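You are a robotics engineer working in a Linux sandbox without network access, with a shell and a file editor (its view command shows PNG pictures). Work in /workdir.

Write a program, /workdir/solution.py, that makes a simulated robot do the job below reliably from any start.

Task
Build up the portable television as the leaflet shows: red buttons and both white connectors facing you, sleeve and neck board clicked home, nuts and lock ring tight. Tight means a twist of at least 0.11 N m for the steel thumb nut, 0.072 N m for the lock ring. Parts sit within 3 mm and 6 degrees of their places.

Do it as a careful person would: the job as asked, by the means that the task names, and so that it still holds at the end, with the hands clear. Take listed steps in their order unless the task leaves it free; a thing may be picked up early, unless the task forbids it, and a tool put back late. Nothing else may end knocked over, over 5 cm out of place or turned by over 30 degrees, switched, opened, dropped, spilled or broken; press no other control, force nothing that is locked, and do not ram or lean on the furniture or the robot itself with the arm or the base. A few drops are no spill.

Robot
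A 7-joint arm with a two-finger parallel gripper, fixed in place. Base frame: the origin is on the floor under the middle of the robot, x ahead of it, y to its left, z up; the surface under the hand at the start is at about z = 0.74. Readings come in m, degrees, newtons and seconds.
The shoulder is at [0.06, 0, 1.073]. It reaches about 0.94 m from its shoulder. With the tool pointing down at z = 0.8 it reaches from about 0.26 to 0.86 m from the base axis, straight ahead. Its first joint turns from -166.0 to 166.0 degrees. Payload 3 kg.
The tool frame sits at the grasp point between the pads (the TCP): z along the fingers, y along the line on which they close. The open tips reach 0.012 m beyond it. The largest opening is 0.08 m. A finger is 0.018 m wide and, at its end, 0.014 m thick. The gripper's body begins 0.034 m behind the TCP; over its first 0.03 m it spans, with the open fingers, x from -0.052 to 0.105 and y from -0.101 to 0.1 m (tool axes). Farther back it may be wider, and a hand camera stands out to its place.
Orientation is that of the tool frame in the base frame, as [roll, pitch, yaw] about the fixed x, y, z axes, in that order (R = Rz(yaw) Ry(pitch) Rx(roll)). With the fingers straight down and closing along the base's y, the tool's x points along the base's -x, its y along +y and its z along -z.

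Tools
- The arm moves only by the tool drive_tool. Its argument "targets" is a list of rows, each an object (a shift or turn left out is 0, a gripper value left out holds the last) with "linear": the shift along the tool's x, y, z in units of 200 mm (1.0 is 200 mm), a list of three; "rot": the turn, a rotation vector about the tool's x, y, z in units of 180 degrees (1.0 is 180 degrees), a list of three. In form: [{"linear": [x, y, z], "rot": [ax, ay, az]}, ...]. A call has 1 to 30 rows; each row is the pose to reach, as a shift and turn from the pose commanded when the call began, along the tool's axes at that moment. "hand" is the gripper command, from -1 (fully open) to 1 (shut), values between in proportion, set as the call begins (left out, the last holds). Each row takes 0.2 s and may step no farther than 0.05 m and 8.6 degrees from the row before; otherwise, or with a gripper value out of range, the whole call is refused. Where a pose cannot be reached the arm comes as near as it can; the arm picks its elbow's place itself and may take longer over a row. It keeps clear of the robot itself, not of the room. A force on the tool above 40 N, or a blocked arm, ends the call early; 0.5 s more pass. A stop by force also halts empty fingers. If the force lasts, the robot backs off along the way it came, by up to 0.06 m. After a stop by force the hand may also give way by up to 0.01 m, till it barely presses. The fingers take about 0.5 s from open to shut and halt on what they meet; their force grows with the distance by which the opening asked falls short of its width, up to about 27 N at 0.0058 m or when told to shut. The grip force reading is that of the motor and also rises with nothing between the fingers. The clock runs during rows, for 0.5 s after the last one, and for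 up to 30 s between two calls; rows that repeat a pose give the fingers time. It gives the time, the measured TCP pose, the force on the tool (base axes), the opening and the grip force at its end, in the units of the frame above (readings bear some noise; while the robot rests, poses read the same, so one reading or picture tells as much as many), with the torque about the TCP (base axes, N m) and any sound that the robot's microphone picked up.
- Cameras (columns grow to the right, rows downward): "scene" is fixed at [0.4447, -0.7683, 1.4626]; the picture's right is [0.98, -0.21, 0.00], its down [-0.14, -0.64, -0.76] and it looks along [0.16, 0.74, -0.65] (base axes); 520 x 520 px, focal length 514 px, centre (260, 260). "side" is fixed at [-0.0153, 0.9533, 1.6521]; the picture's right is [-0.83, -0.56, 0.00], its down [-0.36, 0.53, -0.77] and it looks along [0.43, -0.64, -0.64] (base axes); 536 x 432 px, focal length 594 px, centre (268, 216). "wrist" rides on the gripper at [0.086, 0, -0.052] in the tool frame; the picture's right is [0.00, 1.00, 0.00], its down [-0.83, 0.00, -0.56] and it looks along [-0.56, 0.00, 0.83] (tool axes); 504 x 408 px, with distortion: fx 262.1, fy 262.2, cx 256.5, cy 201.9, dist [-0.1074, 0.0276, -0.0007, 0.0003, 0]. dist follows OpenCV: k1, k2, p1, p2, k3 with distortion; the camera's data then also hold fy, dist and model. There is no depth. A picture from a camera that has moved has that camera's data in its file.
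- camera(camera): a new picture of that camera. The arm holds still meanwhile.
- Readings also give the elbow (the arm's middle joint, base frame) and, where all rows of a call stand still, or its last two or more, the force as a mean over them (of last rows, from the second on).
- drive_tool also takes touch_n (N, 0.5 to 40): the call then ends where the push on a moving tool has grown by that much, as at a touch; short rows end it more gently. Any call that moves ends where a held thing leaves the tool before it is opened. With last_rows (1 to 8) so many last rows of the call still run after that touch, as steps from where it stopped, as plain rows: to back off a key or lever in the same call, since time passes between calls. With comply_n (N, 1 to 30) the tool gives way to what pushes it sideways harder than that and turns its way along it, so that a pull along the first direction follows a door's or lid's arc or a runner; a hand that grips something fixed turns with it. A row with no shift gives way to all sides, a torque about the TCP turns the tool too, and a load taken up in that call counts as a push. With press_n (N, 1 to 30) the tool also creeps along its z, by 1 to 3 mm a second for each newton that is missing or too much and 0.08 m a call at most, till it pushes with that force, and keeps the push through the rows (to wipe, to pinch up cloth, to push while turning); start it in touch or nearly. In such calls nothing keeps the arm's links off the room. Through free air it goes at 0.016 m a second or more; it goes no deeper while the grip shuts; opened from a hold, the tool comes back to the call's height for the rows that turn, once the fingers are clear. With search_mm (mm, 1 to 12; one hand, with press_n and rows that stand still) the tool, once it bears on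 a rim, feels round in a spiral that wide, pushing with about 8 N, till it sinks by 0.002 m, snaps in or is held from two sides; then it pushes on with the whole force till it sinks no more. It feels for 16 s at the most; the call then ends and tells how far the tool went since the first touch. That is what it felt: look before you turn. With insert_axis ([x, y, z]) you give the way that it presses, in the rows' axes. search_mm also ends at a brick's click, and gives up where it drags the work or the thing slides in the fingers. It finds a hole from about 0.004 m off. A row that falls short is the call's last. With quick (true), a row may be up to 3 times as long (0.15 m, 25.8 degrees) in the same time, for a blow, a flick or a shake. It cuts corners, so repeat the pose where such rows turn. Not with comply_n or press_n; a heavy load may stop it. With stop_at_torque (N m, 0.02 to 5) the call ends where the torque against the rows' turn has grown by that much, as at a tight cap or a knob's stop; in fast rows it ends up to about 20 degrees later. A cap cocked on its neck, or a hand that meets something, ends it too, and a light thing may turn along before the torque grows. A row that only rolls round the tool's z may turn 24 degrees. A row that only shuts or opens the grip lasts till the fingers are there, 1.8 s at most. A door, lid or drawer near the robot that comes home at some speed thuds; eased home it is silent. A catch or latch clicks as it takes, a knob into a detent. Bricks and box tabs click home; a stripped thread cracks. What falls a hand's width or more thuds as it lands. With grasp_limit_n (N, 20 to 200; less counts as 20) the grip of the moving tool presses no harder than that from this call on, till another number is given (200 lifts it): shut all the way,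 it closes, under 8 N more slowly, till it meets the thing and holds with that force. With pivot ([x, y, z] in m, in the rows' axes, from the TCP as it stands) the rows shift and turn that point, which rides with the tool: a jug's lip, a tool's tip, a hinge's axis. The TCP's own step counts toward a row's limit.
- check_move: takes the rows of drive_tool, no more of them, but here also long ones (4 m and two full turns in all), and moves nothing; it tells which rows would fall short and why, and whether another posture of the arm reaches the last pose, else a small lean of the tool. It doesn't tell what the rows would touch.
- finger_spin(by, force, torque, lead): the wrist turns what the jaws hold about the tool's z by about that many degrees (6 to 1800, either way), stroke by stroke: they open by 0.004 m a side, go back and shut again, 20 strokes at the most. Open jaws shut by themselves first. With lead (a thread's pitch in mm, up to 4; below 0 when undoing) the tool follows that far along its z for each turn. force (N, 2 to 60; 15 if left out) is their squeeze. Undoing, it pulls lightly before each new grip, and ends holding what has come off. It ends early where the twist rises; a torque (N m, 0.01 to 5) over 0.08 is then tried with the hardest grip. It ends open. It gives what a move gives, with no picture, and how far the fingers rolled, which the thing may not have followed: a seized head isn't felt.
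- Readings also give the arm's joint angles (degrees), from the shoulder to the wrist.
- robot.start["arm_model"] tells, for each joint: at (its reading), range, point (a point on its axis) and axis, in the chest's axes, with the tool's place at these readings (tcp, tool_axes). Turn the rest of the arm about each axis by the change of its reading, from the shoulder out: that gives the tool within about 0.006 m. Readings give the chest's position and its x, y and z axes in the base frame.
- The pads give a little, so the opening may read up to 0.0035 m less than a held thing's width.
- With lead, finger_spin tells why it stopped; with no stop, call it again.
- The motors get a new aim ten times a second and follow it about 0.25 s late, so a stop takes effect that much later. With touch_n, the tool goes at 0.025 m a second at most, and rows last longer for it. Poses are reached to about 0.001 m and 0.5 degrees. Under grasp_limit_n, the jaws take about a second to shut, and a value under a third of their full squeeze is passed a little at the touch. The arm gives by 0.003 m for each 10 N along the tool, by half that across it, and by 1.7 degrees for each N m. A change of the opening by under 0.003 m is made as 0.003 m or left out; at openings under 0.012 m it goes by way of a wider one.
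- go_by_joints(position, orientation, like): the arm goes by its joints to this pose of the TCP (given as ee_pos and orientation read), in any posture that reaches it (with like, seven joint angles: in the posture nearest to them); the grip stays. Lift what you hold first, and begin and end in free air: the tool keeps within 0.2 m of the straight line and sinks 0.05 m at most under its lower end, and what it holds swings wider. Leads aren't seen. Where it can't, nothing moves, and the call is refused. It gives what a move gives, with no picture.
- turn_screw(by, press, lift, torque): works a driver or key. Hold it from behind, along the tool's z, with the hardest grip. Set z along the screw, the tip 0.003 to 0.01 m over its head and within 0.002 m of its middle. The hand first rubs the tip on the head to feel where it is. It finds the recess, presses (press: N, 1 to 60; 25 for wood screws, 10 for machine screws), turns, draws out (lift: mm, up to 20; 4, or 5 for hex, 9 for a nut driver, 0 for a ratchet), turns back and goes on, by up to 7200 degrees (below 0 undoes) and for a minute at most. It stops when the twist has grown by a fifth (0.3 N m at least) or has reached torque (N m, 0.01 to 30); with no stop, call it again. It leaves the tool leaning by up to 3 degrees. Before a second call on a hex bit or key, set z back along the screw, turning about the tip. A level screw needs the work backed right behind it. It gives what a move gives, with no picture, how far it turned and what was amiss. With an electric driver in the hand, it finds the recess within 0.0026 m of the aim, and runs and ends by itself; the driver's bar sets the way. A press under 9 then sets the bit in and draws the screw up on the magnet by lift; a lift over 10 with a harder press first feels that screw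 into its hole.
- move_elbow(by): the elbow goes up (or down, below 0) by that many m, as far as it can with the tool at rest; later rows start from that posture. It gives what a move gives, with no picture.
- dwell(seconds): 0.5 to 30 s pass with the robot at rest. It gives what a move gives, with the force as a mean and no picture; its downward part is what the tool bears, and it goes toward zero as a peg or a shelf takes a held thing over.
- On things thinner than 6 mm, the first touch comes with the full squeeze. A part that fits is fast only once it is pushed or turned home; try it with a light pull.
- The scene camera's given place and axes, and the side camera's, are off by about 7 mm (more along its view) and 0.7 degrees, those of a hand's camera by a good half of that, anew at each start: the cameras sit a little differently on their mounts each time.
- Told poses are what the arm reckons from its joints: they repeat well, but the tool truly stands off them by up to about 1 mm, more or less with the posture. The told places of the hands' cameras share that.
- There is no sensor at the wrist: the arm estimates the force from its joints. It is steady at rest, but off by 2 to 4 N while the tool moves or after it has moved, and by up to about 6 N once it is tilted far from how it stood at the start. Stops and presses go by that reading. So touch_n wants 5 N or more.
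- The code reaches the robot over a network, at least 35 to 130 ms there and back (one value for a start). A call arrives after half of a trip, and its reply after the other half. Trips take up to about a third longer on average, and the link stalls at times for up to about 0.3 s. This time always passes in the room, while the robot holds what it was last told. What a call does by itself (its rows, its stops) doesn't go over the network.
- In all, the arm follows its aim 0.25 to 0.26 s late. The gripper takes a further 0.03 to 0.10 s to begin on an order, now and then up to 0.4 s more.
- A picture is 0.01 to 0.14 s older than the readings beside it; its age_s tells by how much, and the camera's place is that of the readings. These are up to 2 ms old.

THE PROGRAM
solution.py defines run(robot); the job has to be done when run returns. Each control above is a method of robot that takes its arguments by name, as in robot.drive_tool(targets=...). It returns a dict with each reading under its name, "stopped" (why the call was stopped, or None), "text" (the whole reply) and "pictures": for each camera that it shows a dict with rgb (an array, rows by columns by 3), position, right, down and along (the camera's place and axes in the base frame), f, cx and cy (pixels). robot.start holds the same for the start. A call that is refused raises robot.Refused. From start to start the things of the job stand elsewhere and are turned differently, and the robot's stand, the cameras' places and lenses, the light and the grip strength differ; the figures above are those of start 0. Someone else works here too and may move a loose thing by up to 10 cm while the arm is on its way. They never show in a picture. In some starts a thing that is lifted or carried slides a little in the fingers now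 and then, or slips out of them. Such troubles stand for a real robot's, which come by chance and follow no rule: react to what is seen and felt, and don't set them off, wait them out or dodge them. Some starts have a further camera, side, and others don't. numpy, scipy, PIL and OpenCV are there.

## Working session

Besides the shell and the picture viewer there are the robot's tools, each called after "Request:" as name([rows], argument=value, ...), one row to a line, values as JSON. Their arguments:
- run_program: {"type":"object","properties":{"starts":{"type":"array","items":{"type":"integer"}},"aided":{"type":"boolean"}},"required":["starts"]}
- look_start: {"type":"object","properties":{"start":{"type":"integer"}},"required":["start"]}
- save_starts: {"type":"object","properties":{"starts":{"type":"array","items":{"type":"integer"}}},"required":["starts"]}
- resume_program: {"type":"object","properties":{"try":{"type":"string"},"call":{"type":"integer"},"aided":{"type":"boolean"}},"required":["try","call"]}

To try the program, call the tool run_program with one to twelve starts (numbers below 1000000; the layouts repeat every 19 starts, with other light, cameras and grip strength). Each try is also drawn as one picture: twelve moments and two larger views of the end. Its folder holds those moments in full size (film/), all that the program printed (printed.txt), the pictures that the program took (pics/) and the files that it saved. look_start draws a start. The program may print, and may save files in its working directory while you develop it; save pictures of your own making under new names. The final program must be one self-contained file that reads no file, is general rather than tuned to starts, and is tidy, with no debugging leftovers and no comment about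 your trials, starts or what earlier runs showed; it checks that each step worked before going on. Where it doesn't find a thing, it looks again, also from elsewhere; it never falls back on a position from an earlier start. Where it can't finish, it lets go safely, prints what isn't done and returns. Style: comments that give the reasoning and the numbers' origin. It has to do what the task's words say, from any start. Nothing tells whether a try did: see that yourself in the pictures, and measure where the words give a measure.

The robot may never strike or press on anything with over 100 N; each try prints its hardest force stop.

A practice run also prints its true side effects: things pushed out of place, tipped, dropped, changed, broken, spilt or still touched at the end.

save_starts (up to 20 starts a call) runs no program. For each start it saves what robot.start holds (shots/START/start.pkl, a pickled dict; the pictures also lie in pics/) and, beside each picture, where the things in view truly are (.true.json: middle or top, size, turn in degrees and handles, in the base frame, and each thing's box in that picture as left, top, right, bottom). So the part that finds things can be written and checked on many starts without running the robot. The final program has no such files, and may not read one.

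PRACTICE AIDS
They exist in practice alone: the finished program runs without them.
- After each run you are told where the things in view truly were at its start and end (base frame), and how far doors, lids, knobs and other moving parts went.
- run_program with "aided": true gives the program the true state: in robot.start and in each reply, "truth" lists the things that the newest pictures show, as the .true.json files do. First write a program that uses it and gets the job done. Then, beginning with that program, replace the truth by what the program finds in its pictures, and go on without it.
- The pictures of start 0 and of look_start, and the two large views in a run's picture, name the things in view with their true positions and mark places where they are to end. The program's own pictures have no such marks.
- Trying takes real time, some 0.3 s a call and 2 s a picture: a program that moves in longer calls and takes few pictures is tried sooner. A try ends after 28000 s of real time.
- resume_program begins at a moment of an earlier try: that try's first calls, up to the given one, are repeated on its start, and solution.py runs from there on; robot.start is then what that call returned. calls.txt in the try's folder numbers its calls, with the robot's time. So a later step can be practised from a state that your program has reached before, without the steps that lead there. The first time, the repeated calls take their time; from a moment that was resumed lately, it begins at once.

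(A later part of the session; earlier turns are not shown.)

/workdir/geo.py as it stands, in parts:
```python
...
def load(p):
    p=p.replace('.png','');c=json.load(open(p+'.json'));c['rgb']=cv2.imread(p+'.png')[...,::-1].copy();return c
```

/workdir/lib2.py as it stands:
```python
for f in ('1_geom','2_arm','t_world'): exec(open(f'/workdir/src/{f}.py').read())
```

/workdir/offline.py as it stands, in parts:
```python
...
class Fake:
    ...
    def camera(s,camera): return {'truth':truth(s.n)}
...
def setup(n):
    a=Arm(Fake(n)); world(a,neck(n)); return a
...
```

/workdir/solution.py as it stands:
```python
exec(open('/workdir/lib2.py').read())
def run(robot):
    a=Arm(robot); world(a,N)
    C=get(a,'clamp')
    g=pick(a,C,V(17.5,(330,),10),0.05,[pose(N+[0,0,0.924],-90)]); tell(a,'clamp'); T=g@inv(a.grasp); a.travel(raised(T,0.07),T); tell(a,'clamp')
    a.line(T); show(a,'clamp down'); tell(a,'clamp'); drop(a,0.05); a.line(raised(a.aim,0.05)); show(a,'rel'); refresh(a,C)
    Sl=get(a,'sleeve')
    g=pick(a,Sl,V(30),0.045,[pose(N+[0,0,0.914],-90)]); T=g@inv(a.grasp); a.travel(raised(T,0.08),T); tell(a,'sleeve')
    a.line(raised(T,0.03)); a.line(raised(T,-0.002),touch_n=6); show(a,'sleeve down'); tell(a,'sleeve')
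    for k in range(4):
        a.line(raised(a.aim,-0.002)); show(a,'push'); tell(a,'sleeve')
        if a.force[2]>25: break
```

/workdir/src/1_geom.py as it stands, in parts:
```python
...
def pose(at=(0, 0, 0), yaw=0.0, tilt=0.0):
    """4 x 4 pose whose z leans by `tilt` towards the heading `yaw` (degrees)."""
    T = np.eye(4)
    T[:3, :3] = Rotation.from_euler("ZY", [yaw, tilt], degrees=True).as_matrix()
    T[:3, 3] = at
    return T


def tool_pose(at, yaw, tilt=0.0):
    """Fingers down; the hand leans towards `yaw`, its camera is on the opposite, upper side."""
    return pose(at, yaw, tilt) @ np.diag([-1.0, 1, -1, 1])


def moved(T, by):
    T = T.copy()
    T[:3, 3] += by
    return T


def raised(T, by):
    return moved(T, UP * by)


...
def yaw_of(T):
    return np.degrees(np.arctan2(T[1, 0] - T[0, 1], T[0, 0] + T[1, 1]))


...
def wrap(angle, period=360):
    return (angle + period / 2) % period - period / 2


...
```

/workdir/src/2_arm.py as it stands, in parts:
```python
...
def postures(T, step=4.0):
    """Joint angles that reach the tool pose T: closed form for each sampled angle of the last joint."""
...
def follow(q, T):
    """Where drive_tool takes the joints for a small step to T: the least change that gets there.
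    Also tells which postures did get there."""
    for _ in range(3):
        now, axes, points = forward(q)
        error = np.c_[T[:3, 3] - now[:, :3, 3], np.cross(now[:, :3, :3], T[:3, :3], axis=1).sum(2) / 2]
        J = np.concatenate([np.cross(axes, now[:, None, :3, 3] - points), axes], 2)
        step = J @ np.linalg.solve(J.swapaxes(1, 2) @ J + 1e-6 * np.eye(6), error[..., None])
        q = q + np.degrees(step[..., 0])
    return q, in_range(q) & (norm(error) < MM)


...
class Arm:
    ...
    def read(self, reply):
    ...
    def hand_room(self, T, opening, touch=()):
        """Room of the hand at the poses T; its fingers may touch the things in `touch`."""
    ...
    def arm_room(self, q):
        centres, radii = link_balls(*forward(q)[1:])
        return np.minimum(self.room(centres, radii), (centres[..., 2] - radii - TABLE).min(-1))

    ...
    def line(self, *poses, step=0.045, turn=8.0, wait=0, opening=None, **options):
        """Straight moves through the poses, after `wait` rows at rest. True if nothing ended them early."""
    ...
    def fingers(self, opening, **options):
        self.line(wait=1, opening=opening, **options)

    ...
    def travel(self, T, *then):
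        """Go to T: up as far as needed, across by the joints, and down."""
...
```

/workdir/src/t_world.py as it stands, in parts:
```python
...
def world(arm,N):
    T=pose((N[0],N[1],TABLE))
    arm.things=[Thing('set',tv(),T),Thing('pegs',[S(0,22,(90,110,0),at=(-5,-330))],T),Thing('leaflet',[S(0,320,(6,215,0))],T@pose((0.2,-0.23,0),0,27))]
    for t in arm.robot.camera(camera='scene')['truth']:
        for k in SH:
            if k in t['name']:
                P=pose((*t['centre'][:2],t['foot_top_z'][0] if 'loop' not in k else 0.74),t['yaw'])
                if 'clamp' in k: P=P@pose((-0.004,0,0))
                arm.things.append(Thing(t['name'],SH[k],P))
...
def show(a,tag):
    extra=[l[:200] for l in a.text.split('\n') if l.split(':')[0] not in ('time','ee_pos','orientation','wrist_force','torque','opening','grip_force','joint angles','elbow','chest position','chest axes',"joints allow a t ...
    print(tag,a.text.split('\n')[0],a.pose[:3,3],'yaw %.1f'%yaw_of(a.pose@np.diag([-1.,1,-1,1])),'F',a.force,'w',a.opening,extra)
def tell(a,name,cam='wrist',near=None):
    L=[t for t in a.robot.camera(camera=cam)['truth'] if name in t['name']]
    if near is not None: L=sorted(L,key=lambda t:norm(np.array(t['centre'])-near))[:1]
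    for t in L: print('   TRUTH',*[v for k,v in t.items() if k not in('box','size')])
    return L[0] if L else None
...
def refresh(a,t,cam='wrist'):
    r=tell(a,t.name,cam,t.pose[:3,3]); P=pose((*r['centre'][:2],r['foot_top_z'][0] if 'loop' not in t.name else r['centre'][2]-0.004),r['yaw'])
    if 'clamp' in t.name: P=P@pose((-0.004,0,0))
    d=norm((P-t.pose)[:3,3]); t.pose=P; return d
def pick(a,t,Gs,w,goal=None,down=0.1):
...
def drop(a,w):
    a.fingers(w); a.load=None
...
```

```bash
cd /workdir && sed -i 's/np.cross(now\[:, :3, :3\], T\[:3, :3\], axis=1)/np.cross(now[:, :3, :3], T[None, :3, :3], axis=1)/' src/2_arm.py && python3 offline.py 11 | tail -5
```

```text
   TRUTH magnet sleeve [0.626, -0.538, 0.755] 9.0 0 [0.74, 0.769]
push time: 28.8 [ 0.625 -0.08   0.936] yaw -15.0 F [0 0 0] w 0.0 []
   TRUTH magnet sleeve [0.626, -0.538, 0.755] 9.0 0 [0.74, 0.769]
push time: 29.6 [ 0.625 -0.08   0.934] yaw -15.0 F [0 0 0] w 0.0 []
   TRUTH magnet sleeve [0.626, -0.538, 0.755] 9.0 0 [0.74, 0.769]
```

Request:
resume_program(try="022_start11", call=16, aided=true)

```text
start 11: the program ran to its end; ended at 61 s after 38 calls; force stops 0; side effects: pt sleeve is still touched; picture: runs/024_start11/film.png
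truly, at the start (base frame, m): oval speaker middle [0.723, 0.158, 0.754], turned -171.0 degrees; button board middle [0.711, -0.37, 0.768], turned -90.0 degrees; degaussing loop middle [0.54, 0.203, 0.744], turned 99.0 degrees; deflection yoke middle [0.711, 0.295, 0.766], turned 142.0 degrees; yoke clamp middle [0.772, -0.141, 0.745], turned 47.0 degrees; purity ring middle [0.635, -0.41, 0.761], turned -90.0 degrees; purity ring middle [0.555, -0.34, 0.761], turned -90.0 degrees; four-pole ring middle [0.555, -0.48, 0.761], turned -90.0 degrees; four-pole ring middle [0.635, -0.34, 0.761], turned -90.0 degrees; six-pole ring middle [0.555, -0.41, 0.761], turned -90.0 degrees; six-pole ring middle [0.635, -0.48, 0.761], turned -90.0 degrees; steel thumb nut middle [0.637, -0.297, 0.748], turned 34.0 degrees; steel thumb nut middle [0.77, -0.213, 0.748], turned -143.0 degrees; magnet sleeve middle [0.626, -0.538, 0.755], turned 9.0 degrees; lock ring middle [0.763, -0.395, 0.745], turned -57.0 degrees; neck board middle [0.79, -0.002, 0.751], turned -43.0 degrees
truly, at the end (base frame, m): oval speaker middle [0.723, 0.158, 0.754], turned -171.0 degrees; button board middle [0.711, -0.37, 0.768], turned -90.0 degrees; degaussing loop middle [0.54, 0.203, 0.744], turned 99.0 degrees; deflection yoke middle [0.625, -0.08, 0.888], turned -91.0 degrees; yoke clamp middle [0.624, -0.085, 0.907], turned -92.0 degrees; purity ring middle [0.635, -0.41, 0.761], turned -90.0 degrees; purity ring middle [0.555, -0.34, 0.761], turned -90.0 degrees; four-pole ring middle [0.555, -0.48, 0.761], turned -90.0 degrees; four-pole ring middle [0.635, -0.34, 0.761], turned -90.0 degrees; six-pole ring middle [0.555, -0.41, 0.761], turned -90.0 degrees; six-pole ring middle [0.635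, -0.48, 0.761], turned -90.0 degrees; steel thumb nut middle [0.637, -0.297, 0.748], turned 34.0 degrees; steel thumb nut middle [0.77, -0.213, 0.748], turned -143.0 degrees; magnet sleeve middle [0.625, -0.08, 0.929], turned -90.0 degrees; lock ring middle [0.763, -0.395, 0.745], turned -57.0 degrees; neck board middle [0.79, -0.002, 0.751], turned -43.0 degrees
   TRUTH yoke clamp [0.772, -0.141, 0.745] 47.0 0 [0.74, 0.75]
got yoke clamp time: 28.5 [ 0.7693 -0.144   0.7575] yaw 16.9 F [-0.2 -0.8 -1.3] w 0.0348 []
   TRUTH yoke clamp [0.772, -0.141, 0.775] 47.0 0 [0.77, 0.78]
   TRUTH yoke clamp [0.625, -0.084, 0.999] -89.0 0 [0.994, 1.004]
clamp down time: 36.1 [ 0.6248 -0.0802  0.941 ] yaw -120.3 F [-1.   0.7 -2.6] w 0.0348 []
   TRUTH yoke clamp [0.625, -0.084, 0.929] -90.0 0 [0.924, 0.934]
rel time: 38.2 [ 0.6244 -0.0801  0.9915] yaw -120.3 F [-1.  -0.1 -2.5] w 0.05 []
   TRUTH yoke clamp [0.624, -0.085, 0.907] -92.0 0 [0.902, 0.912]
   TRUTH magnet sleeve [0.626, -0.538, 0.755] 9.0 0 [0.74, 0.769]
got magnet sleeve time: 48.1 [ 0.6257 -0.5382  0.7698] yaw 83.9 F [-0.6  0.8 -0.7] w 0.0275 []
   TRUTH magnet sleeve [0.625, -0.08, 1.009] -90.0 0 [0.994, 1.024]
sleeve down time: 56.9 [ 0.625  -0.0798  0.944 ] yaw -14.9 F [ 0.4 -0.9 -1. ] w 0.0275 ['heard: snap', "stopped in row 1: the force on the tool changed by as much as was asked; the commanded pose now lies on the row's line, as far along as the tool got"]
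   TRUTH magnet sleeve [0.625, -0.08, 0.929] -90.0 0 [0.914, 0.944]
push time: 57.8 [ 0.625  -0.0798  0.944 ] yaw -14.9 F [-1.  -0.6  2.7] w 0.0275 []
   TRUTH magnet sleeve [0.625, -0.08, 0.929] -90.0 0 [0.914, 0.944]
push time: 58.7 [ 0.625  -0.0798  0.944 ] yaw -14.9 F [-2.2 -0.4  7.1] w 0.0275 []
   TRUTH magnet sleeve [0.625, -0.08, 0.929] -90.0 0 [0.914, 0.944]
push time: 59.5 [ 0.625  -0.0798  0.9439] yaw -14.9 F [-3.5 -0.3 11. ] w 0.0275 []
   TRUTH magnet sleeve [0.625, -0.08, 0.929] -90.0 0 [0.914, 0.944]
push time: 60.4 [ 0.625  -0.0798  0.9439] yaw -14.9 F [-5.   0.1 14.9] w 0.0275 []
   TRUTH magnet sleeve [0.625, -0.08, 0.929] -90.0 0 [0.914, 0.944]
```

```bash
cd /workdir; cat > solution.py <<'E'
exec(open('/workdir/lib2.py').read())
SH['pole ring']=SH['purity']=[S(0,3,21)]
def run(robot):
    a=Arm(robot); a.aim=a.pose; a.fingers(0.045); a.line(raised(a.aim,0.05)); world(a,N)
    errs=[(0,0),(0.0012,0),(0,0.0012),(0.002,0),(0,0),(0,0)]
    for k,(nm,i) in enumerate([(n,i) for n in ('purity','four','six') for i in (0,1)]):
        R=get(a,nm,i); z=0.917+0.003*k
        g=pick(a,R,V(9.5,(90,270)),0.055,[pose(N+[0,0,max(z,0.9315)],-90)]); T=moved(g@inv(a.grasp),[*errs[k],0]); a.travel(raised(T,0.06),T)
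        if k==0: a.robot.camera(camera='wrist')
        a.line(raised(T,0.02)); a.line(raised(T,-0.001),touch_n=6); show(a,'ring down'); tell(a,nm,near=N+[0,0,.93]); drop(a,0.055); a.line(raised(a.aim,0.05)); refresh(a,R)
    L=get(a,'lock')
    g=pick(a,L,V(13),0.055,[pose(N+[0,0,0.936],y) for y in (0,90,180,270)]); T=g@inv(a.grasp); a.travel(raised(T,0.06),T); tell(a,'lock')
    a.line(raised(T,0.02)); a.line(raised(T,-0.002),touch_n=6); show(a,'lock down'); tell(a,'lock')
E
python3 offline.py 11 | tail -3
```

```text
Traceback (most recent call last):
  File "/workdir/offline.py", line 29, in <module>
    exec(open('/workdir/solution.py').read()); run(Fake(int(sys.argv[1])))
                                               ~~~^^^^^^^^^^^^^^^^^^^^^^^^
  File "<string>", line 8, in run
  File "<string>", line 42, in pick
Trouble: no grasp purity ring
```

Request:
resume_program(try="024_start11", call=38, aided=true)

```text
start 11: the program crashed; ended at 49 s after 3 calls; force stops 0; side effects: none; picture: runs/025_start11/film.png
truly, at the start (base frame, m): oval speaker middle [0.723, 0.158, 0.754], turned -171.0 degrees; button board middle [0.711, -0.37, 0.768], turned -90.0 degrees; degaussing loop middle [0.54, 0.203, 0.744], turned 99.0 degrees; deflection yoke middle [0.711, 0.295, 0.766], turned 142.0 degrees; yoke clamp middle [0.772, -0.141, 0.745], turned 47.0 degrees; purity ring middle [0.635, -0.41, 0.761], turned -90.0 degrees; purity ring middle [0.555, -0.34, 0.761], turned -90.0 degrees; four-pole ring middle [0.555, -0.48, 0.761], turned -90.0 degrees; four-pole ring middle [0.635, -0.34, 0.761], turned -90.0 degrees; six-pole ring middle [0.555, -0.41, 0.761], turned -90.0 degrees; six-pole ring middle [0.635, -0.48, 0.761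], turned -90.0 degrees; steel thumb nut middle [0.637, -0.297, 0.748], turned 34.0 degrees; steel thumb nut middle [0.77, -0.213, 0.748], turned -143.0 degrees; magnet sleeve middle [0.626, -0.538, 0.755], turned 9.0 degrees; lock ring middle [0.763, -0.395, 0.745], turned -57.0 degrees; neck board middle [0.79, -0.002, 0.751], turned -43.0 degrees
truly, at the end (base frame, m): oval speaker middle [0.723, 0.158, 0.754], turned -171.0 degrees; button board middle [0.711, -0.37, 0.768], turned -90.0 degrees; degaussing loop middle [0.54, 0.203, 0.744], turned 99.0 degrees; deflection yoke middle [0.625, -0.08, 0.888], turned -91.0 degrees; yoke clamp middle [0.624, -0.085, 0.907], turned -92.0 degrees; purity ring middle [0.635, -0.41, 0.761], turned -90.0 degrees; purity ring middle [0.555, -0.34, 0.761], turned -90.0 degrees; four-pole ring middle [0.555, -0.48, 0.761], turned -90.0 degrees; four-pole ring middle [0.635, -0.34, 0.761], turned -90.0 degrees; six-pole ring middle [0.555, -0.41, 0.761], turned -90.0 degrees; six-pole ring middle [0.635, -0.48, 0.761], turned -90.0 degrees; steel thumb nut middle [0.637, -0.297, 0.748], turned 34.0 degrees; steel thumb nut middle [0.77, -0.213, 0.748], turned -143.0 degrees; magnet sleeve middle [0.626, -0.538, 0.755], turned 9.0 degrees; lock ring middle [0.763, -0.395, 0.745], turned -57.0 degrees; neck board middle [0.79, -0.002, 0.751], turned -43.0 degrees
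Traceback (most recent call last):
  File "solution.py", line 8, in run
    g=pick(a,R,V(9.5,(90,270)),0.055,[pose(N+[0,0,max(z,0.9315)],-90)]); T=moved(g@inv(a.grasp),[*errs[k],0]); a.travel(raised(T,0.06),T)
  File "<string>", line 42, in pick
<run_path>.Trouble: no grasp purity ring
```

```bash
cd /workdir && sed -i 's/S(0,22,(90,110,0),at=(-5,-330))/S(0,10,(90,110,0),at=(-5,-330))/' src/t_world.py && python3 offline.py 11 | tail -3
```

```text
ring down time: 32.5 [ 0.625  -0.0788  0.94  ] yaw 0.0 F [0 0 0] w 0.0 []
   TRUTH four-pole ring [0.635, -0.34, 0.761] -90.0 0 [0.76, 0.763]
   TRUTH four-pole ring [0.635, -0.34, 0.761] -90.0 0 [0.76, 0.763]Traceback (most recent call last):
  File "/workdir/offline.py", line 29, in <module>
    exec(open('/workdir/solution.py').read()); run(Fake(int(sys.argv[1])))
                                               ~~~^^^^^^^^^^^^^^^^^^^^^^^^
  File "<string>", line 8, in run
  File "<string>", line 42, in pick
Trouble: no grasp four-pole ring
```

Request:
resume_program(try="024_start11", call=38, aided=true)

```text
start 11: the program crashed; ended at 93 s after 48 calls; force stops 0; side effects: none; picture: runs/026_start11/film.png
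truly, at the start (base frame, m): oval speaker middle [0.723, 0.158, 0.754], turned -171.0 degrees; button board middle [0.711, -0.37, 0.768], turned -90.0 degrees; degaussing loop middle [0.54, 0.203, 0.744], turned 99.0 degrees; deflection yoke middle [0.711, 0.295, 0.766], turned 142.0 degrees; yoke clamp middle [0.772, -0.141, 0.745], turned 47.0 degrees; purity ring middle [0.635, -0.41, 0.761], turned -90.0 degrees; purity ring middle [0.555, -0.34, 0.761], turned -90.0 degrees; four-pole ring middle [0.555, -0.48, 0.761], turned -90.0 degrees; four-pole ring middle [0.635, -0.34, 0.761], turned -90.0 degrees; six-pole ring middle [0.555, -0.41, 0.761], turned -90.0 degrees; six-pole ring middle [0.635, -0.48, 0.761], turned -90.0 degrees; steel thumb nut middle [0.637, -0.297, 0.748], turned 34.0 degrees; steel thumb nut middle [0.77, -0.213, 0.748], turned -143.0 degrees; magnet sleeve middle [0.626, -0.538, 0.755], turned 9.0 degrees; lock ring middle [0.763, -0.395, 0.745], turned -57.0 degrees; neck board middle [0.79, -0.002, 0.751], turned -43.0 degrees
truly, at the end (base frame, m): oval speaker middle [0.723, 0.158, 0.754], turned -171.0 degrees; button board middle [0.711, -0.37, 0.768], turned -90.0 degrees; degaussing loop middle [0.54, 0.203, 0.744], turned 99.0 degrees; deflection yoke middle [0.625, -0.08, 0.888], turned -91.0 degrees; yoke clamp middle [0.624, -0.085, 0.907], turned -92.0 degrees; purity ring middle [0.625, -0.081, 0.914], turned -90.0 degrees; purity ring middle [0.626, -0.08, 0.917], turned -90.0 degrees; four-pole ring middle [0.625, -0.079, 0.92], turned -90.0 degrees; four-pole ring middle [0.635, -0.34, 0.761], turned -90.0 degrees; six-pole ring middle [0.555, -0.41, 0.761], turned -90.0 degrees; six-pole ring middle [0.635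, -0.48, 0.761], turned -90.0 degrees; steel thumb nut middle [0.637, -0.297, 0.748], turned 34.0 degrees; steel thumb nut middle [0.77, -0.213, 0.748], turned -143.0 degrees; magnet sleeve middle [0.626, -0.538, 0.755], turned 9.0 degrees; lock ring middle [0.763, -0.395, 0.745], turned -57.0 degrees; neck board middle [0.79, -0.002, 0.751], turned -43.0 degrees
   TRUTH purity ring [0.635, -0.41, 0.761] -90.0 0 [0.76, 0.763]
got purity ring time: 54.8 [ 0.6348 -0.4106  0.7697] yaw -0.1 F [-0.1 -0.5 -2.2] w 0.041 []
ring down time: 61.0 [ 0.6248 -0.0808  0.9403] yaw -0.1 F [ 1.   0.1 -0.7] w 0.041 []
   TRUTH purity ring [0.625, -0.081, 0.932] -90.0 0 [0.931, 0.934]
   TRUTH purity ring [0.625, -0.081, 0.914] -90.0 1 [0.912, 0.916]
   TRUTH purity ring [0.555, -0.34, 0.761] -90.0 0 [0.76, 0.763]
got purity ring time: 68.9 [ 0.5547 -0.3399  0.7697] yaw -0.1 F [-0.6  0.9 -2. ] w 0.041 []
ring down time: 75.0 [ 0.6257 -0.0804  0.9404] yaw -0.1 F [ 0.2  0.3 -2.3] w 0.041 []
   TRUTH purity ring [0.626, -0.08, 0.932] -90.0 0 [0.931, 0.933]
   TRUTH purity ring [0.626, -0.08, 0.917] -90.0 1 [0.915, 0.919]
   TRUTH four-pole ring [0.555, -0.48, 0.761] -90.0 0 [0.76, 0.763]
got four-pole ring time: 85.0 [ 0.5547 -0.4804  0.7697] yaw -0.1 F [ 0.2 -0.8 -1.2] w 0.041 []
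ring down time: 90.8 [ 0.6245 -0.0792  0.9406] yaw -0.1 F [ 0.3 -1.  -2.4] w 0.041 []
   TRUTH four-pole ring [0.625, -0.079, 0.932] -90.0 0 [0.931, 0.934]
   TRUTH four-pole ring [0.625, -0.079, 0.92] -90.0 1 [0.918, 0.922]
Traceback (most recent call last):
  File "solution.py", line 8, in run
    g=pick(a,R,V(9.5,(90,270)),0.055,[pose(N+[0,0,max(z,0.9315)],-90)]); T=moved(g@inv(a.grasp),[*errs[k],0]); a.travel(raised(T,0.06),T)
  File "<string>", line 42, in pick
<run_path>.Trouble: no grasp four-pole ring
```

```bash
cd /workdir && tail -7 runs/024_start11/calls.txt; sed -i 's/world(a,N)$/world(a,N); a.things=[t for t in a.things if "nut" not in t.name]/; s/V(9.5,(90,270)),0.055/V(9.5,(90,270)),0.05/' solution.py; cat solution.py | head -5
```

```text
48 57.9 s camera
49 58.7 s drive_tool
50 58.8 s camera
51 59.5 s drive_tool
52 59.6 s camera
53 60.4 s drive_tool
54 60.5 s camera
exec(open('/workdir/lib2.py').read())
SH['pole ring']=SH['purity']=[S(0,3,21)]
def run(robot):
    a=Arm(robot); a.aim=a.pose; a.fingers(0.045); a.line(raised(a.aim,0.05)); world(a,N); a.things=[t for t in a.things if "nut" not in t.name]
    errs=[(0,0),(0.0012,0),(0,0.0012),(0.002,0),(0,0),(0,0)]
```

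Request:
resume_program(try="024_start11", call=47, aided=true)

```text
start 11: the program crashed; ended at 149 s after 94 calls; force stops 0; side effects: none; picture: runs/027_start11/film.png
truly, at the start (base frame, m): oval speaker middle [0.723, 0.158, 0.754], turned -171.0 degrees; button board middle [0.711, -0.37, 0.768], turned -90.0 degrees; degaussing loop middle [0.54, 0.203, 0.744], turned 99.0 degrees; deflection yoke middle [0.711, 0.295, 0.766], turned 142.0 degrees; yoke clamp middle [0.772, -0.141, 0.745], turned 47.0 degrees; purity ring middle [0.635, -0.41, 0.761], turned -90.0 degrees; purity ring middle [0.555, -0.34, 0.761], turned -90.0 degrees; four-pole ring middle [0.555, -0.48, 0.761], turned -90.0 degrees; four-pole ring middle [0.635, -0.34, 0.761], turned -90.0 degrees; six-pole ring middle [0.555, -0.41, 0.761], turned -90.0 degrees; six-pole ring middle [0.635, -0.48, 0.761], turned -90.0 degrees; steel thumb nut middle [0.637, -0.297, 0.748], turned 34.0 degrees; steel thumb nut middle [0.77, -0.213, 0.748], turned -143.0 degrees; magnet sleeve middle [0.626, -0.538, 0.755], turned 9.0 degrees; lock ring middle [0.763, -0.395, 0.745], turned -57.0 degrees; neck board middle [0.79, -0.002, 0.751], turned -43.0 degrees
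truly, at the end (base frame, m): oval speaker middle [0.723, 0.158, 0.754], turned -171.0 degrees; button board middle [0.711, -0.37, 0.768], turned -90.0 degrees; degaussing loop middle [0.54, 0.203, 0.744], turned 99.0 degrees; deflection yoke middle [0.625, -0.08, 0.888], turned -91.0 degrees; yoke clamp middle [0.624, -0.085, 0.907], turned -92.0 degrees; purity ring middle [0.625, -0.08, 0.919], turned -90.0 degrees; purity ring middle [0.625, -0.08, 0.922], turned -90.0 degrees; four-pole ring middle [0.625, -0.08, 0.925], turned -90.0 degrees; four-pole ring middle [0.625, -0.08, 0.928], turned -90.0 degrees; six-pole ring middle [0.626, -0.08, 0.931], turned -90.0 degrees; six-pole ring middle [0.625, -0.08, 0.933], turned -90.0 degrees; steel thumb nut middle [0.637, -0.297, 0.748], turned 34.0 degrees; steel thumb nut middle [0.77, -0.213, 0.748], turned -143.0 degrees; magnet sleeve middle [0.625, -0.08, 0.929], turned -90.0 degrees; lock ring middle [0.763, -0.395, 0.745], turned -57.0 degrees; neck board middle [0.79, -0.002, 0.751], turned -43.0 degrees
924]
   TRUTH four-pole ring [0.555, -0.48, 0.761] -90.0 0 [0.76, 0.763]
got four-pole ring time: 94.7 [ 0.5547 -0.4803  0.7692] yaw 0.1 F [-0.3  0.5 -0.6] w 0.041 []
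ring down time: 100.5 [ 0.6244 -0.0791  0.9508] yaw 0.1 F [-0.8 -0.5 -0.8] w 0.041 ["stopped in row 1: the force on the tool changed by as much as was asked; the commanded pose now lies on the row's line, as far along as the tool got"]
   TRUTH four-pole ring [0.625, -0.079, 0.943] -90.0 0 [0.941, 0.944]
   TRUTH four-pole ring [0.625, -0.08, 0.925] -90.0 0 [0.924, 0.927]
   TRUTH four-pole ring [0.635, -0.34, 0.761] -90.0 0 [0.76, 0.763]
got four-pole ring time: 109.0 [ 0.635  -0.3399  0.7698] yaw 0.1 F [-1.2  0.8 -0.9] w 0.041 []
ring down time: 115.0 [ 0.6279 -0.0795  0.9523] yaw 0.1 F [-1.8  1.7  0.2] w 0.041 ["stopped in row 1: the force on the tool changed by as much as was asked; the commanded pose now lies on the row's line, as far along as the tool got"]
   TRUTH four-pole ring [0.625, -0.08, 0.925] -90.0 0 [0.924, 0.927]
   TRUTH four-pole ring [0.625, -0.08, 0.939] -94.0 18 [0.926, 0.952]
   TRUTH six-pole ring [0.555, -0.41, 0.761] -90.0 0 [0.76, 0.763]
got six-pole ring time: 125.2 [ 0.5552 -0.4105  0.7695] yaw 0.1 F [ 0.3 -0.2 -0.5] w 0.041 []
ring down time: 131.1 [ 0.6254 -0.0804  0.9508] yaw 0.1 F [ 0.8  1.9 -2.6] w 0.041 ["stopped in row 1: the force on the tool changed by as much as was asked; the commanded pose now lies on the row's line, as far along as the tool got"]
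   TRUTH six-pole ring [0.625, -0.08, 0.943] -90.0 0 [0.942, 0.945]
   TRUTH six-pole ring [0.625, -0.08, 0.931] -90.0 0 [0.929, 0.932]
   TRUTH six-pole ring [0.635, -0.48, 0.761] -90.0 0 [0.76, 0.763]
got six-pole ring time: 140.0 [ 0.6348 -0.4796  0.7695] yaw 0.1 F [ 1.7  1.5 -2. ] w 0.041 []
ring down time: 146.5 [ 0.6248 -0.0796  0.9435] yaw -0.0 F [-1.8 -1.4  3.2] w 0.041 []
   TRUTH six-pole ring [0.626, -0.08, 0.931] -90.0 2 [0.929, 0.933]
   TRUTH six-pole ring [0.625, -0.08, 0.933] -90.0 0 [0.932, 0.935]
Traceback (most recent call last):
  File "solution.py", line 12, in run
    g=pick(a,L,V(13),0.055,[pose(N+[0,0,0.936],y) for y in (0,90,180,270)]); T=g@inv(a.grasp); a.travel(raised(T,0.06),T); tell(a,'lock')
  File "<string>", line 42, in pick
<run_path>.Trouble: no grasp lock ring
```

```bash
cd /workdir && head -12 runs/027_start11/printed.txt | cut -c1-150; tail -3 runs/027_start11/calls.txt; ls runs/027_start11/pics | grep png | head -40 | tr '\n' ' '; python3 - <<'E'
exec(open('/workdir/offline.py').read())
a=setup(11); a.things=[t for t in a.things if 'ring' not in t.name or 'lock' in t.name]; C=get(a,'lock')
for y in range(0,360,30):
    row=[]
    for t in (-20,-10,0,10,20,30):
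        T=C.pose@V(13,[y],t)[0]; q=postures(T)
        h=a.hand_room(np.array([T]),0.05,[C])[0]; g=a.arm_room(q) if len(q) else np.array([-.099])
        row.append('%4d/%4d'%(h*1000,g.max()*1000))
    print('%4d'%wrap(y-57),*row)
E
```

```text
   TRUTH purity ring [0.635, -0.41, 0.761] -90.0 0 [0.76, 0.763]
got purity ring time: 66.8 [ 0.6352 -0.4102  0.7697] yaw 0.1 F [-0.1  0.7  0.6] w 0.041 []
ring down time: 72.9 [ 0.6254 -0.08    0.9401] yaw 0.1 F [-1.2  0.2  0.4] w 0.041 []
   TRUTH purity ring [0.625, -0.08, 0.932] -90.0 0 [0.931, 0.934]
   TRUTH purity ring [0.625, -0.08, 0.92] -90.0 0 [0.918, 0.921]
   TRUTH purity ring [0.555, -0.34, 0.761] -90.0 0 [0.76, 0.763]
got purity ring time: 80.8 [ 0.5552 -0.3401  0.7695] yaw 0.1 F [ 0.  -1.2 -2.8] w 0.041 []
ring down time: 86.6 [ 0.6262 -0.0802  0.9514] yaw 0.1 F [-1.6  1.6 -1. ] w 0.041 ["stopped in row 1: the force on the tool changed by as much as was 
   TRUTH purity ring [0.625, -0.08, 0.92] -90.0 0 [0.918, 0.921]
   TRUTH purity ring [0.625, -0.079, 0.922] -88.0 0 [0.921, 0.924]
   TRUTH four-pole ring [0.555, -0.48, 0.761] -90.0 0 [0.76, 0.763]
got four-pole ring time: 94.7 [ 0.5547 -0.4803  0.7692] yaw 0.1 F [-0.3  0.5 -0.6] w 0.041 []
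139 148.0 s drive_tool
140 149.0 s drive_tool
141 149.1 s camera
064_scene.png 068_wrist.png 075_wrist.png 079_wrist.png 082_wrist.png 087_wrist.png 096_wrist.png 100_wrist.png 104_wrist.png 114_wrist.png 117_wrist.png 122_wrist.png 131_wrist.png 134_wrist.png 139_wrist.png 148_wrist.png 152_wrist.png 156_wrist.png 165_wrist.png 169_wrist.png  -57   -6/  50   -3/  50   -7/ -99  -12/ -99  -14/ -99  -18/ -99
 -27    5/  50   15/  50   20/ -99   13/ -99    6/ -99   -4/ -99
   3    9/  50   19/  50   27/ -99   22/ -99    9/ -99   -3/ -99
  33   -7/  50   -3/  50    0/ -99    4/ -99    0/ -99   -8/ -99
  63   -7/ -99   -7/ -99  -11/ -99  -15/ -99  -13/ -99  -19/ -99
  93  -15/ -99  -15/ -99  -15/ -99  -15/  50  -15/  50  -15/  44
 123  -14/ -99  -12/ -99   -7/ -99   -3/  50   -6/  50  -10/  50
 153  -15/ -99  -28/ -99  -12/ -99    5/  50    0/  50  -10/  50
-177  -14/ -99  -19/ -99  -21/ -99   -2/  50    2/  50    0/  50
-147  -20/ -99  -23/ -99   -7/ -99   -3/  50   -7/  50  -11/  50
-117  -13/ -99  -15/ -99  -11/ -99   -7/ -99   -7/ -99   -7/ -99
 -87  -15/  50  -15/  50  -15/ -99  -15/ -99  -15/ -99  -15/ -99
```

```bash
cd /workdir; cat > solution.py <<'E'
exec(open('/workdir/lib2.py').read())
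def run(robot):
    a=Arm(robot); world(a,N); a.things=[t for t in a.things if 'ring' not in t.name or 'lock' in t.name]
    L=get(a,'lock')
    pick(a,L,V(13,(60,),-10),0.05); T=pose((0.42,-0.2,0.7405),yaw_of(L.pose))@inv(a.grasp); a.travel(raised(T,0.03),T); a.line(T); drop(a,0.05); a.line(raised(a.aim,0.04)); refresh(a,L)
    L.pose=pose(L.pose[:3,3],0)
    g=pick(a,L,V(11,(0,)),0.05,[pose(N+[0,0,0.936],0)]); T=g@inv(a.grasp); a.travel(raised(T,0.06),T); tell(a,'lock')
    a.line(raised(T,0.02)); a.line(raised(T,-0.002),touch_n=6); show(a,'lock down'); tell(a,'lock')
    if not hasattr(robot,'finger_spin'): return
    for k in range(3):
        r=robot.finger_spin(by=720,force=10,torque=0.1,lead=1.5); a.read(r); a.aim=a.pose; show(a,'spin'); print(r['text'][-600:]); tell(a,'lock')
        if 'twist' in a.text: break
E
python3 offline.py 11 | tail -3
```

```text
!! not reached [ 0.42   -0.2     0.8635] [[ -1.9548   0.8255 -24.7501 158.4897  23.8688  13.1376 -52.5855]]
!! not reached [ 0.42   -0.2     0.8235] [[ -1.8848  10.3648 -19.8849 154.6292  49.9192   9.9386 -73.0725]]
   TRUTH lock ring [0.763, -0.395, 0.745] -57.0 0 [0.74, 0.751]Traceback (most recent call last):
  File "/workdir/offline.py", line 29, in <module>
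    exec(open('/workdir/solution.py').read()); run(Fake(int(sys.argv[1])))
                                               ~~~^^^^^^^^^^^^^^^^^^^^^^^^
  File "<string>", line 7, in run
  File "<string>", line 42, in pick
Trouble: no grasp lock ring
```

```bash
cd /workdir && sed -i 's/pick(a,L,V(13,(60,),-10),0.05); T=pose((0.42,-0.2,0.7405),yaw_of(L.pose))/pick(a,L,V(13,(60,),-10),0.05); T=pose((0.42,-0.2,0.7405),yaw_of(L.pose)+100)/' solution.py && python3 offline.py 11 2>&1| tail -8
```

```text
   TRUTH lock ring [0.763, -0.395, 0.745] -57.0 0 [0.74, 0.751]
Traceback (most recent call last):
  File "/workdir/offline.py", line 29, in <module>
    exec(open('/workdir/solution.py').read()); run(Fake(int(sys.argv[1])))
                                               ~~~^^^^^^^^^^^^^^^^^^^^^^^^
  File "<string>", line 7, in run
  File "<string>", line 42, in pick
Trouble: no grasp lock ring
```

Request:
resume_program(try="027_start11", call=140, aided=true)

```text
start 11: the program ran to its end; ended at 265 s after 30 calls; force stops 1, the hardest at 40 N; side effects: none; picture: runs/028_start11/film.png
truly, at the start (base frame, m): oval speaker middle [0.723, 0.158, 0.754], turned -171.0 degrees; button board middle [0.711, -0.37, 0.768], turned -90.0 degrees; degaussing loop middle [0.54, 0.203, 0.744], turned 99.0 degrees; deflection yoke middle [0.711, 0.295, 0.766], turned 142.0 degrees; yoke clamp middle [0.772, -0.141, 0.745], turned 47.0 degrees; purity ring middle [0.635, -0.41, 0.761], turned -90.0 degrees; purity ring middle [0.555, -0.34, 0.761], turned -90.0 degrees; four-pole ring middle [0.555, -0.48, 0.761], turned -90.0 degrees; four-pole ring middle [0.635, -0.34, 0.761], turned -90.0 degrees; six-pole ring middle [0.555, -0.41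, 0.761], turned -90.0 degrees; six-pole ring middle [0.635, -0.48, 0.761], turned -90.0 degrees; steel thumb nut middle [0.637, -0.297, 0.748], turned 34.0 degrees; steel thumb nut middle [0.77, -0.213, 0.748], turned -143.0 degrees; magnet sleeve middle [0.626, -0.538, 0.755], turned 9.0 degrees; lock ring middle [0.763, -0.395, 0.745], turned -57.0 degrees; neck board middle [0.79, -0.002, 0.751], turned -43.0 degrees
truly, at the end (base frame, m): oval speaker middle [0.723, 0.158, 0.754], turned -171.0 degrees; button board middle [0.711, -0.37, 0.768], turned -90.0 degrees; degaussing loop middle [0.54, 0.203, 0.744], turned 99.0 degrees; deflection yoke middle [0.625, -0.08, 0.888], turned -91.0 degrees; yoke clamp middle [0.625, -0.085, 0.907], turned -92.0 degrees; purity ring middle [0.625, -0.08, 0.92], turned -109.0 degrees; purity ring middle [0.625, -0.08, 0.922], turned -109.0 degrees; four-pole ring middle [0.626, -0.079, 0.925], turned 110.0 degrees; four-pole ring middle [0.626, -0.079, 0.928], turned 110.0 degrees; six-pole ring middle [0.626, -0.079, 0.931], turned 110.0 degrees; six-pole ring middle [0.625, -0.08, 0.933], turned 101.0 degrees; steel thumb nut middle [0.637, -0.297, 0.748], turned 34.0 degrees; steel thumb nut middle [0.77, -0.213, 0.748], turned -143.0 degrees; magnet sleeve middle [0.625, -0.08, 0.929], turned -90.0 degrees; lock ring middle [0.625, -0.08, 0.94], turned -2.0 degrees; neck board middle [0.79, -0.002, 0.751], turned -43.0 degrees
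   TRUTH lock ring [0.763, -0.395, 0.745] -57.0 0 [0.74, 0.751]
got lock ring time: 155.6 [ 0.7613 -0.3953  0.7535] yaw 2.9 F [-2.1  1.4 -0.8] w 0.0391 ['stops so far: 1, the hardest at 40 N']
   TRUTH lock ring [0.42, -0.199, 0.745] 43.0 0 [0.74, 0.751]
   TRUTH lock ring [0.42, -0.199, 0.745] 43.0 0 [0.74, 0.751]
got lock ring time: 171.7 [ 0.4202 -0.1989  0.7524] yaw 43.1 F [-1.1  0.6  3.9] w 0.0393 ['stops so far: 1, the hardest at 40 N']
   TRUTH lock ring [0.625, -0.08, 1.002] 0.0 0 [0.996, 1.007]
lock down time: 178.2 [ 0.6255 -0.0799  0.9515] yaw 0.3 F [-1.3  1.6  0.1] w 0.0393 ['stops so far: 1, the hardest at 40 N', "stopped in row 1: the force on the tool changed by as much as was asked; the commanded pose now lies on the row's line, as far along as the tool got"]
   TRUTH lock ring [0.625, -0.08, 0.945] 0.0 0 [0.939, 0.95]
spin time: 228.0 [ 0.6246 -0.0797  0.9478] yaw -0.4 F [ 0.9  0.1 -1.6] w 0.0604 ['stops so far: 1, the hardest at 40 N', 'fingers rolled: 720.0', 'strokes: 6']
time: 228.0
ee_pos: [0.6246, -0.0797, 0.9478]
orientation: [-179.8, 0.6, 179.6]
wrist_force: [0.9, 0.1, -1.6]
mean force: [0.71, 0.08, -1.54]
torque: [0.06, 0.1, 0.24]
opening: 0.0604
grip_force: 0.0
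joint angles: [-6.1, 12.3, -2.0, 122.2, 0.4, 44.8, -7.9]
elbow: [0.2071, -0.0188, 1.3641]
chest position: [0.0002, -0.0001, 1.0731]
chest axes: [[1.0, 0.0, 0.0], [0.0, 1.0, 0.0], [0.0, 0.0, 1.0]]
stops so far: 1, the hardest at 40 N
fingers rolled: 720.0
strokes: 6
   TRUTH lock ring [0.625, -0.08, 0.942] 0.0 0 [0.936, 0.947]
spin time: 264.9 [ 0.6255 -0.0805  0.9473] yaw -62.7 F [ 0.6  0.8 -2.9] w 0.0604 ['stops so far: 1, the hardest at 40 N', 'fingers rolled: 309.0', 'strokes: 6', 'stopped: the twist at the wrist rose to the torque asked for']
time: 264.9
ee_pos: [0.6255, -0.0805, 0.9473]
orientation: [179.7, 0.7, 117.3]
wrist_force: [0.6, 0.8, -2.9]
mean force: [0.69, 0.85, -2.78]
torque: [-0.19, -0.08, 0.11]
opening: 0.0604
grip_force: 0.1
joint angles: [0.7, 12.7, -8.9, 122.0, 2.1, 44.9, 53.3]
elbow: [0.209, -0.011, 1.3631]
chest position: [0.0002, -0.0001, 1.0731]
chest axes: [[1.0, 0.0, 0.0], [0.0, 1.0, 0.0], [0.0, 0.0, 1.0]]
stops so far: 1, the hardest at 40 N
fingers rolled: 309.0
strokes: 6
stopped: the twist at the wrist rose to the torque asked for
   TRUTH lock ring [0.625, -0.08, 0.94] -2.0 0 [0.935, 0.946]
```

```bash
cd /workdir && tail -32 runs/028_start11/calls.txt | tr '\n' ';'; python3 - <<'E'
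import json,glob
for f in sorted(glob.glob('/workdir/runs/028_start11/pics/*.true.json'))[-4:]:
    print(f,[(t['name'][:4],t['yaw'],t['foot_top_z'][0]) for t in json.load(open(f))['things'] if 'ring' in t['name']])
E
ls runs/028_start11 runs/028_start11/pics | tr '\n' ' '
```

```text
139 148.0 s drive_tool;140 149.0 s drive_tool;141 149.1 s camera;142 150.1 s drive_tool;143 150.9 s drive_tool;144 153.4 s go_by_joints;145 153.5 s camera;146 154.6 s drive_tool;147 155.6 s drive_tool;148 156.5 s drive_tool;149 157.8 s drive_tool;150 161.2 s go_by_joints;151 161.9 s drive_tool;152 162.9 s drive_tool;153 163.9 s drive_tool;154 163.9 s camera;155 164.7 s drive_tool;156 168.3 s go_by_joints;157 168.4 s camera;158 170.2 s drive_tool;159 171.7 s drive_tool;160 172.5 s drive_tool;161 174.8 s go_by_joints;162 175.7 s drive_tool;163 175.8 s camera;164 176.6 s drive_tool;165 178.2 s drive_tool;166 178.3 s camera;167 228.0 s finger_spin;168 228.1 s camera;169 264.9 s finger_spin;170 264.9 s camera;runs/028_start11: calls.txt film film.png pics printed.txt solution.py  runs/028_start11/pics: 170_scene.json 170_scene.png 174_wrist.json 174_wrist.png 184_wrist.json 184_wrist.png 188_wrist.json 188_wrist.png 194_wrist.json 194_wrist.png 198_wrist.json 198_wrist.png 201_wrist.json 201_wrist.png 204_wrist.json 204_wrist.png 
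```

View /workdir/runs/028_start11/film.png

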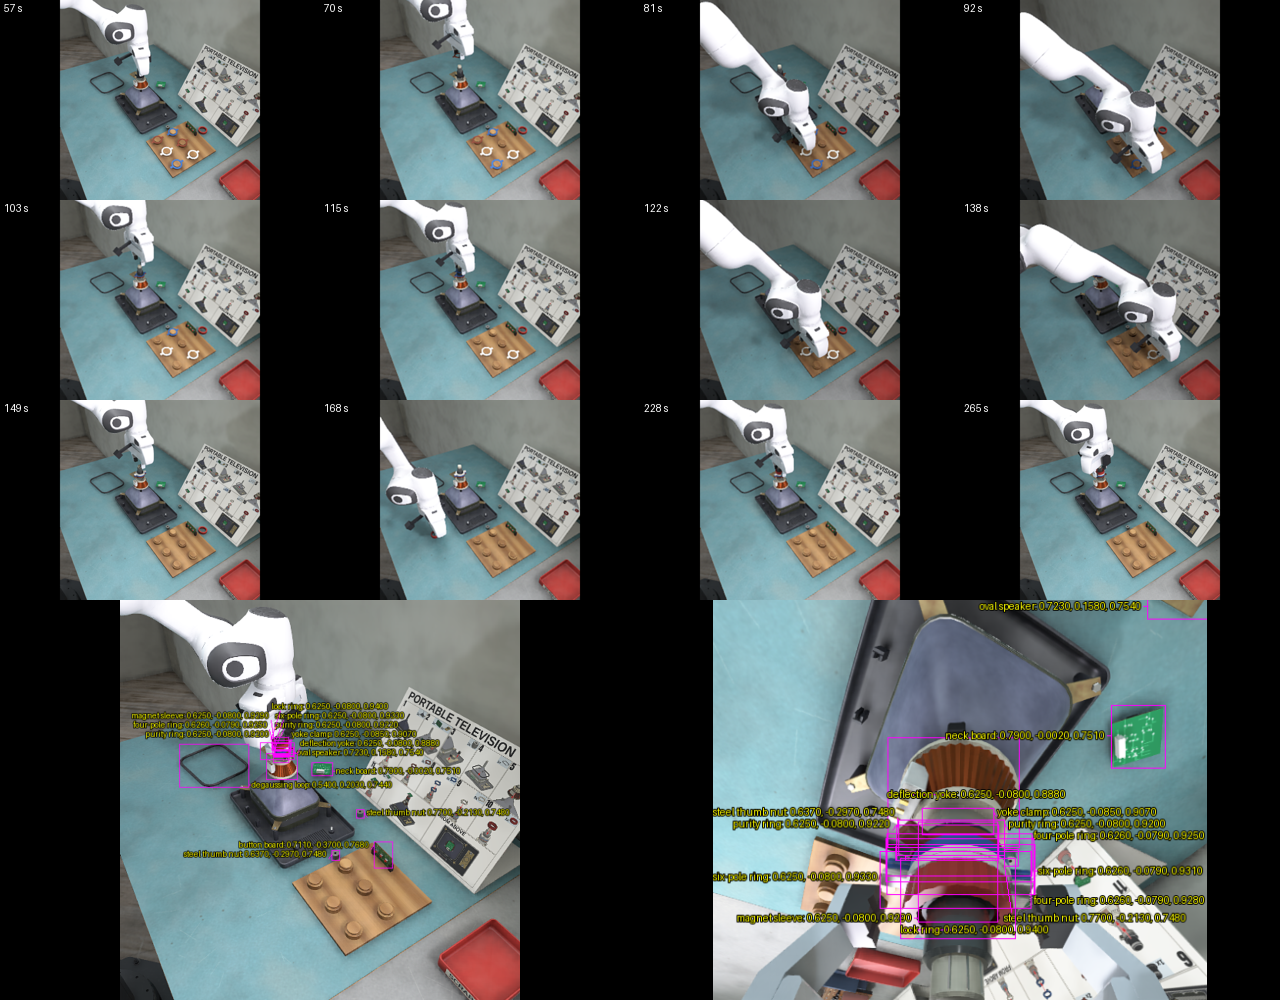

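```bash
cd /workdir; cat > solution.py <<'E'
exec(open('/workdir/lib2.py').read())
def rings(a):
    print('   ',[(t['name'][:4],t['yaw'],t['foot_top_z'][0]) for t in a.robot.camera(camera='wrist')['truth'] if 'ring' in t['name']])
def run(robot):
    a=Arm(robot); rings(a)
    P=lambda y: tool_pose(N+[0,0,0.9505],y)
    a.line(P(0),opening=0.05)
    for k in range(8):
        a.line(P(60),turn=20); a.fingers(0,grasp_limit_n=20); 
        for y in (20,-20):
            a.line(P(y),turn=8); show(a,'t'); print(a.text.split('torque: ')[1][:20]); rings(a)
        a.fingers(0.05)
        if k>=4: break
E
```

```text
(no output)
```

Request:
resume_program(try="028_start11", call=167, aided=true)

```text
start 11: the program ran to its end; ended at 267 s after 37 calls; force stops 1, the hardest at 40 N; side effects: none; picture: runs/029_start11/film.png
truly, at the start (base frame, m): oval speaker middle [0.723, 0.158, 0.754], turned -171.0 degrees; button board middle [0.711, -0.37, 0.768], turned -90.0 degrees; degaussing loop middle [0.54, 0.203, 0.744], turned 99.0 degrees; deflection yoke middle [0.711, 0.295, 0.766], turned 142.0 degrees; yoke clamp middle [0.772, -0.141, 0.745], turned 47.0 degrees; purity ring middle [0.635, -0.41, 0.761], turned -90.0 degrees; purity ring middle [0.555, -0.34, 0.761], turned -90.0 degrees; four-pole ring middle [0.555, -0.48, 0.761], turned -90.0 degrees; four-pole ring middle [0.635, -0.34, 0.761], turned -90.0 degrees; six-pole ring middle [0.555, -0.41, 0.761], turned -90.0 degrees; six-pole ring middle [0.635, -0.48, 0.761], turned -90.0 degrees; steel thumb nut middle [0.637, -0.297, 0.748], turned 34.0 degrees; steel thumb nut middle [0.77, -0.213, 0.748], turned -143.0 degrees; magnet sleeve middle [0.626, -0.538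, 0.755], turned 9.0 degrees; lock ring middle [0.763, -0.395, 0.745], turned -57.0 degrees; neck board middle [0.79, -0.002, 0.751], turned -43.0 degrees
truly, at the end (base frame, m): oval speaker middle [0.723, 0.158, 0.754], turned -171.0 degrees; button board middle [0.711, -0.37, 0.768], turned -90.0 degrees; degaussing loop middle [0.54, 0.203, 0.744], turned 99.0 degrees; deflection yoke middle [0.625, -0.081, 0.888], turned -91.0 degrees; yoke clamp middle [0.624, -0.085, 0.907], turned -92.0 degrees; purity ring middle [0.625, -0.08, 0.92], turned -90.0 degrees; purity ring middle [0.625, -0.08, 0.922], turned -90.0 degrees; four-pole ring middle [0.625, -0.08, 0.925], turned -90.0 degrees; four-pole ring middle [0.625, -0.08, 0.928], turned -90.0 degrees; six-pole ring middle [0.625, -0.08, 0.931], turned -90.0 degrees; six-pole ring middle [0.625, -0.08, 0.933], turned -90.0 degrees; steel thumb nut middle [0.637, -0.297, 0.748], turned 34.0 degrees; steel thumb nut middle [0.77, -0.213, 0.748], turned -143.0 degrees; magnet sleeve middle [0.625, -0.08, 0.929], turned -90.0 degrees; lock ring middle [0.625, -0.08, 0.94], turned -32.0 degrees; neck board middle [0.79, -0.002, 0.751], turned -43.0 degrees

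t time: 241.9 [ 0.6247 -0.08    0.9505] yaw 20.0 F [ 0.3  1.3 -2.5] w 0.0389 ['stops so far: 1, the hardest at 40 N']
[-0.07, 0.0, 0.35]
o
    [('puri', -90.0, 0.918), ('puri', -90.0, 0.921), ('four', -90.0, 0.924), ('four', -90.0, 0.927), ('six-', -90.0, 0.929), ('six-', -90.0, 0.932), ('lock', -121.0, 0.936)]
t time: 243.6 [ 0.6247 -0.0799  0.9503] yaw -20.2 F [-1.   2.6 -2.1] w 0.0389 ['stops so far: 1, the hardest at 40 N']
[-0.26, -0.18, 0.06]
    [('puri', -90.0, 0.918), ('puri', -90.0, 0.921), ('four', -90.0, 0.924), ('four', -90.0, 0.927), ('six-', -90.0, 0.929), ('six-', -90.0, 0.932), ('lock', -161.0, 0.936)]
t time: 249.6 [ 0.6251 -0.0798  0.9501] yaw 20.1 F [-0.1  1.4 -3.5] w 0.0384 ['stops so far: 1, the hardest at 40 N']
[-0.33, -0.18, 0.17]
    [('puri', -90.0, 0.918), ('puri', -90.0, 0.921), ('four', -90.0, 0.924), ('four', -90.0, 0.927), ('six-', -90.0, 0.929), ('six-', -90.0, 0.932), ('lock', 159.0, 0.935)]
t time: 251.2 [ 0.625  -0.0798  0.95  ] yaw -20.3 F [ 1.1 -0.3 -5.9] w 0.0384 ['stops so far: 1, the hardest at 40 N']
[-0.04, 0.15, 0.25]

    [('puri', -90.0, 0.918), ('puri', -90.0, 0.921), ('four', -90.0, 0.924), ('four', -90.0, 0.927), ('six-', -90.0, 0.929), ('six-', -90.0, 0.932), ('lock', 118.0, 0.935)]
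t time: 257.3 [ 0.6249 -0.0798  0.9506] yaw 19.9 F [-1.  -0.4 -0.8] w 0.0393 ['stops so far: 1, the hardest at 40 N']
[0.18, -0.09, 0.09]

    [('puri', -90.0, 0.918), ('puri', -90.0, 0.921), ('four', -90.0, 0.924), ('four', -90.0, 0.927), ('six-', -90.0, 0.929), ('six-', -90.0, 0.932), ('lock', 78.0, 0.935)]
t time: 259.0 [ 0.6249 -0.0797  0.9504] yaw -20.2 F [ 0.5 -0.4 -3.3] w 0.0393 ['stops so far: 1, the hardest at 40 N']
[-0.07, -0.1, 0.14]

    [('puri', -90.0, 0.918), ('puri', -90.0, 0.921), ('four', -90.0, 0.924), ('four', -90.0, 0.927), ('six-', -90.0, 0.929), ('six-', -90.0, 0.932), ('lock', 38.0, 0.935)]
t time: 264.3 [ 0.6246 -0.0799  0.9503] yaw 19.9 F [ 1.2  0.7 -3.1] w 0.0389 ['stops so far: 1, the hardest at 40 N']
[0.07, 0.31, 0.28]
o
    [('puri', -90.0, 0.918), ('puri', -90.0, 0.921), ('four', -90.0, 0.924), ('four', -90.0, 0.926), ('six-', -90.0, 0.929), ('six-', -90.0, 0.932), ('lock', -2.0, 0.935)]
t time: 266.0 [ 0.6244 -0.0796  0.9502] yaw -19.5 F [-1.7  0.5  0.7] w 0.0384 ['stops so far: 1, the hardest at 40 N']
[0.02, -0.15, 0.51]

    [('puri', -90.0, 0.918), ('puri', -90.0, 0.921), ('four', -90.0, 0.924), ('four', -90.0, 0.926), ('six-', -90.0, 0.929), ('six-', -90.0, 0.932), ('lock', -32.0, 0.935)]
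```

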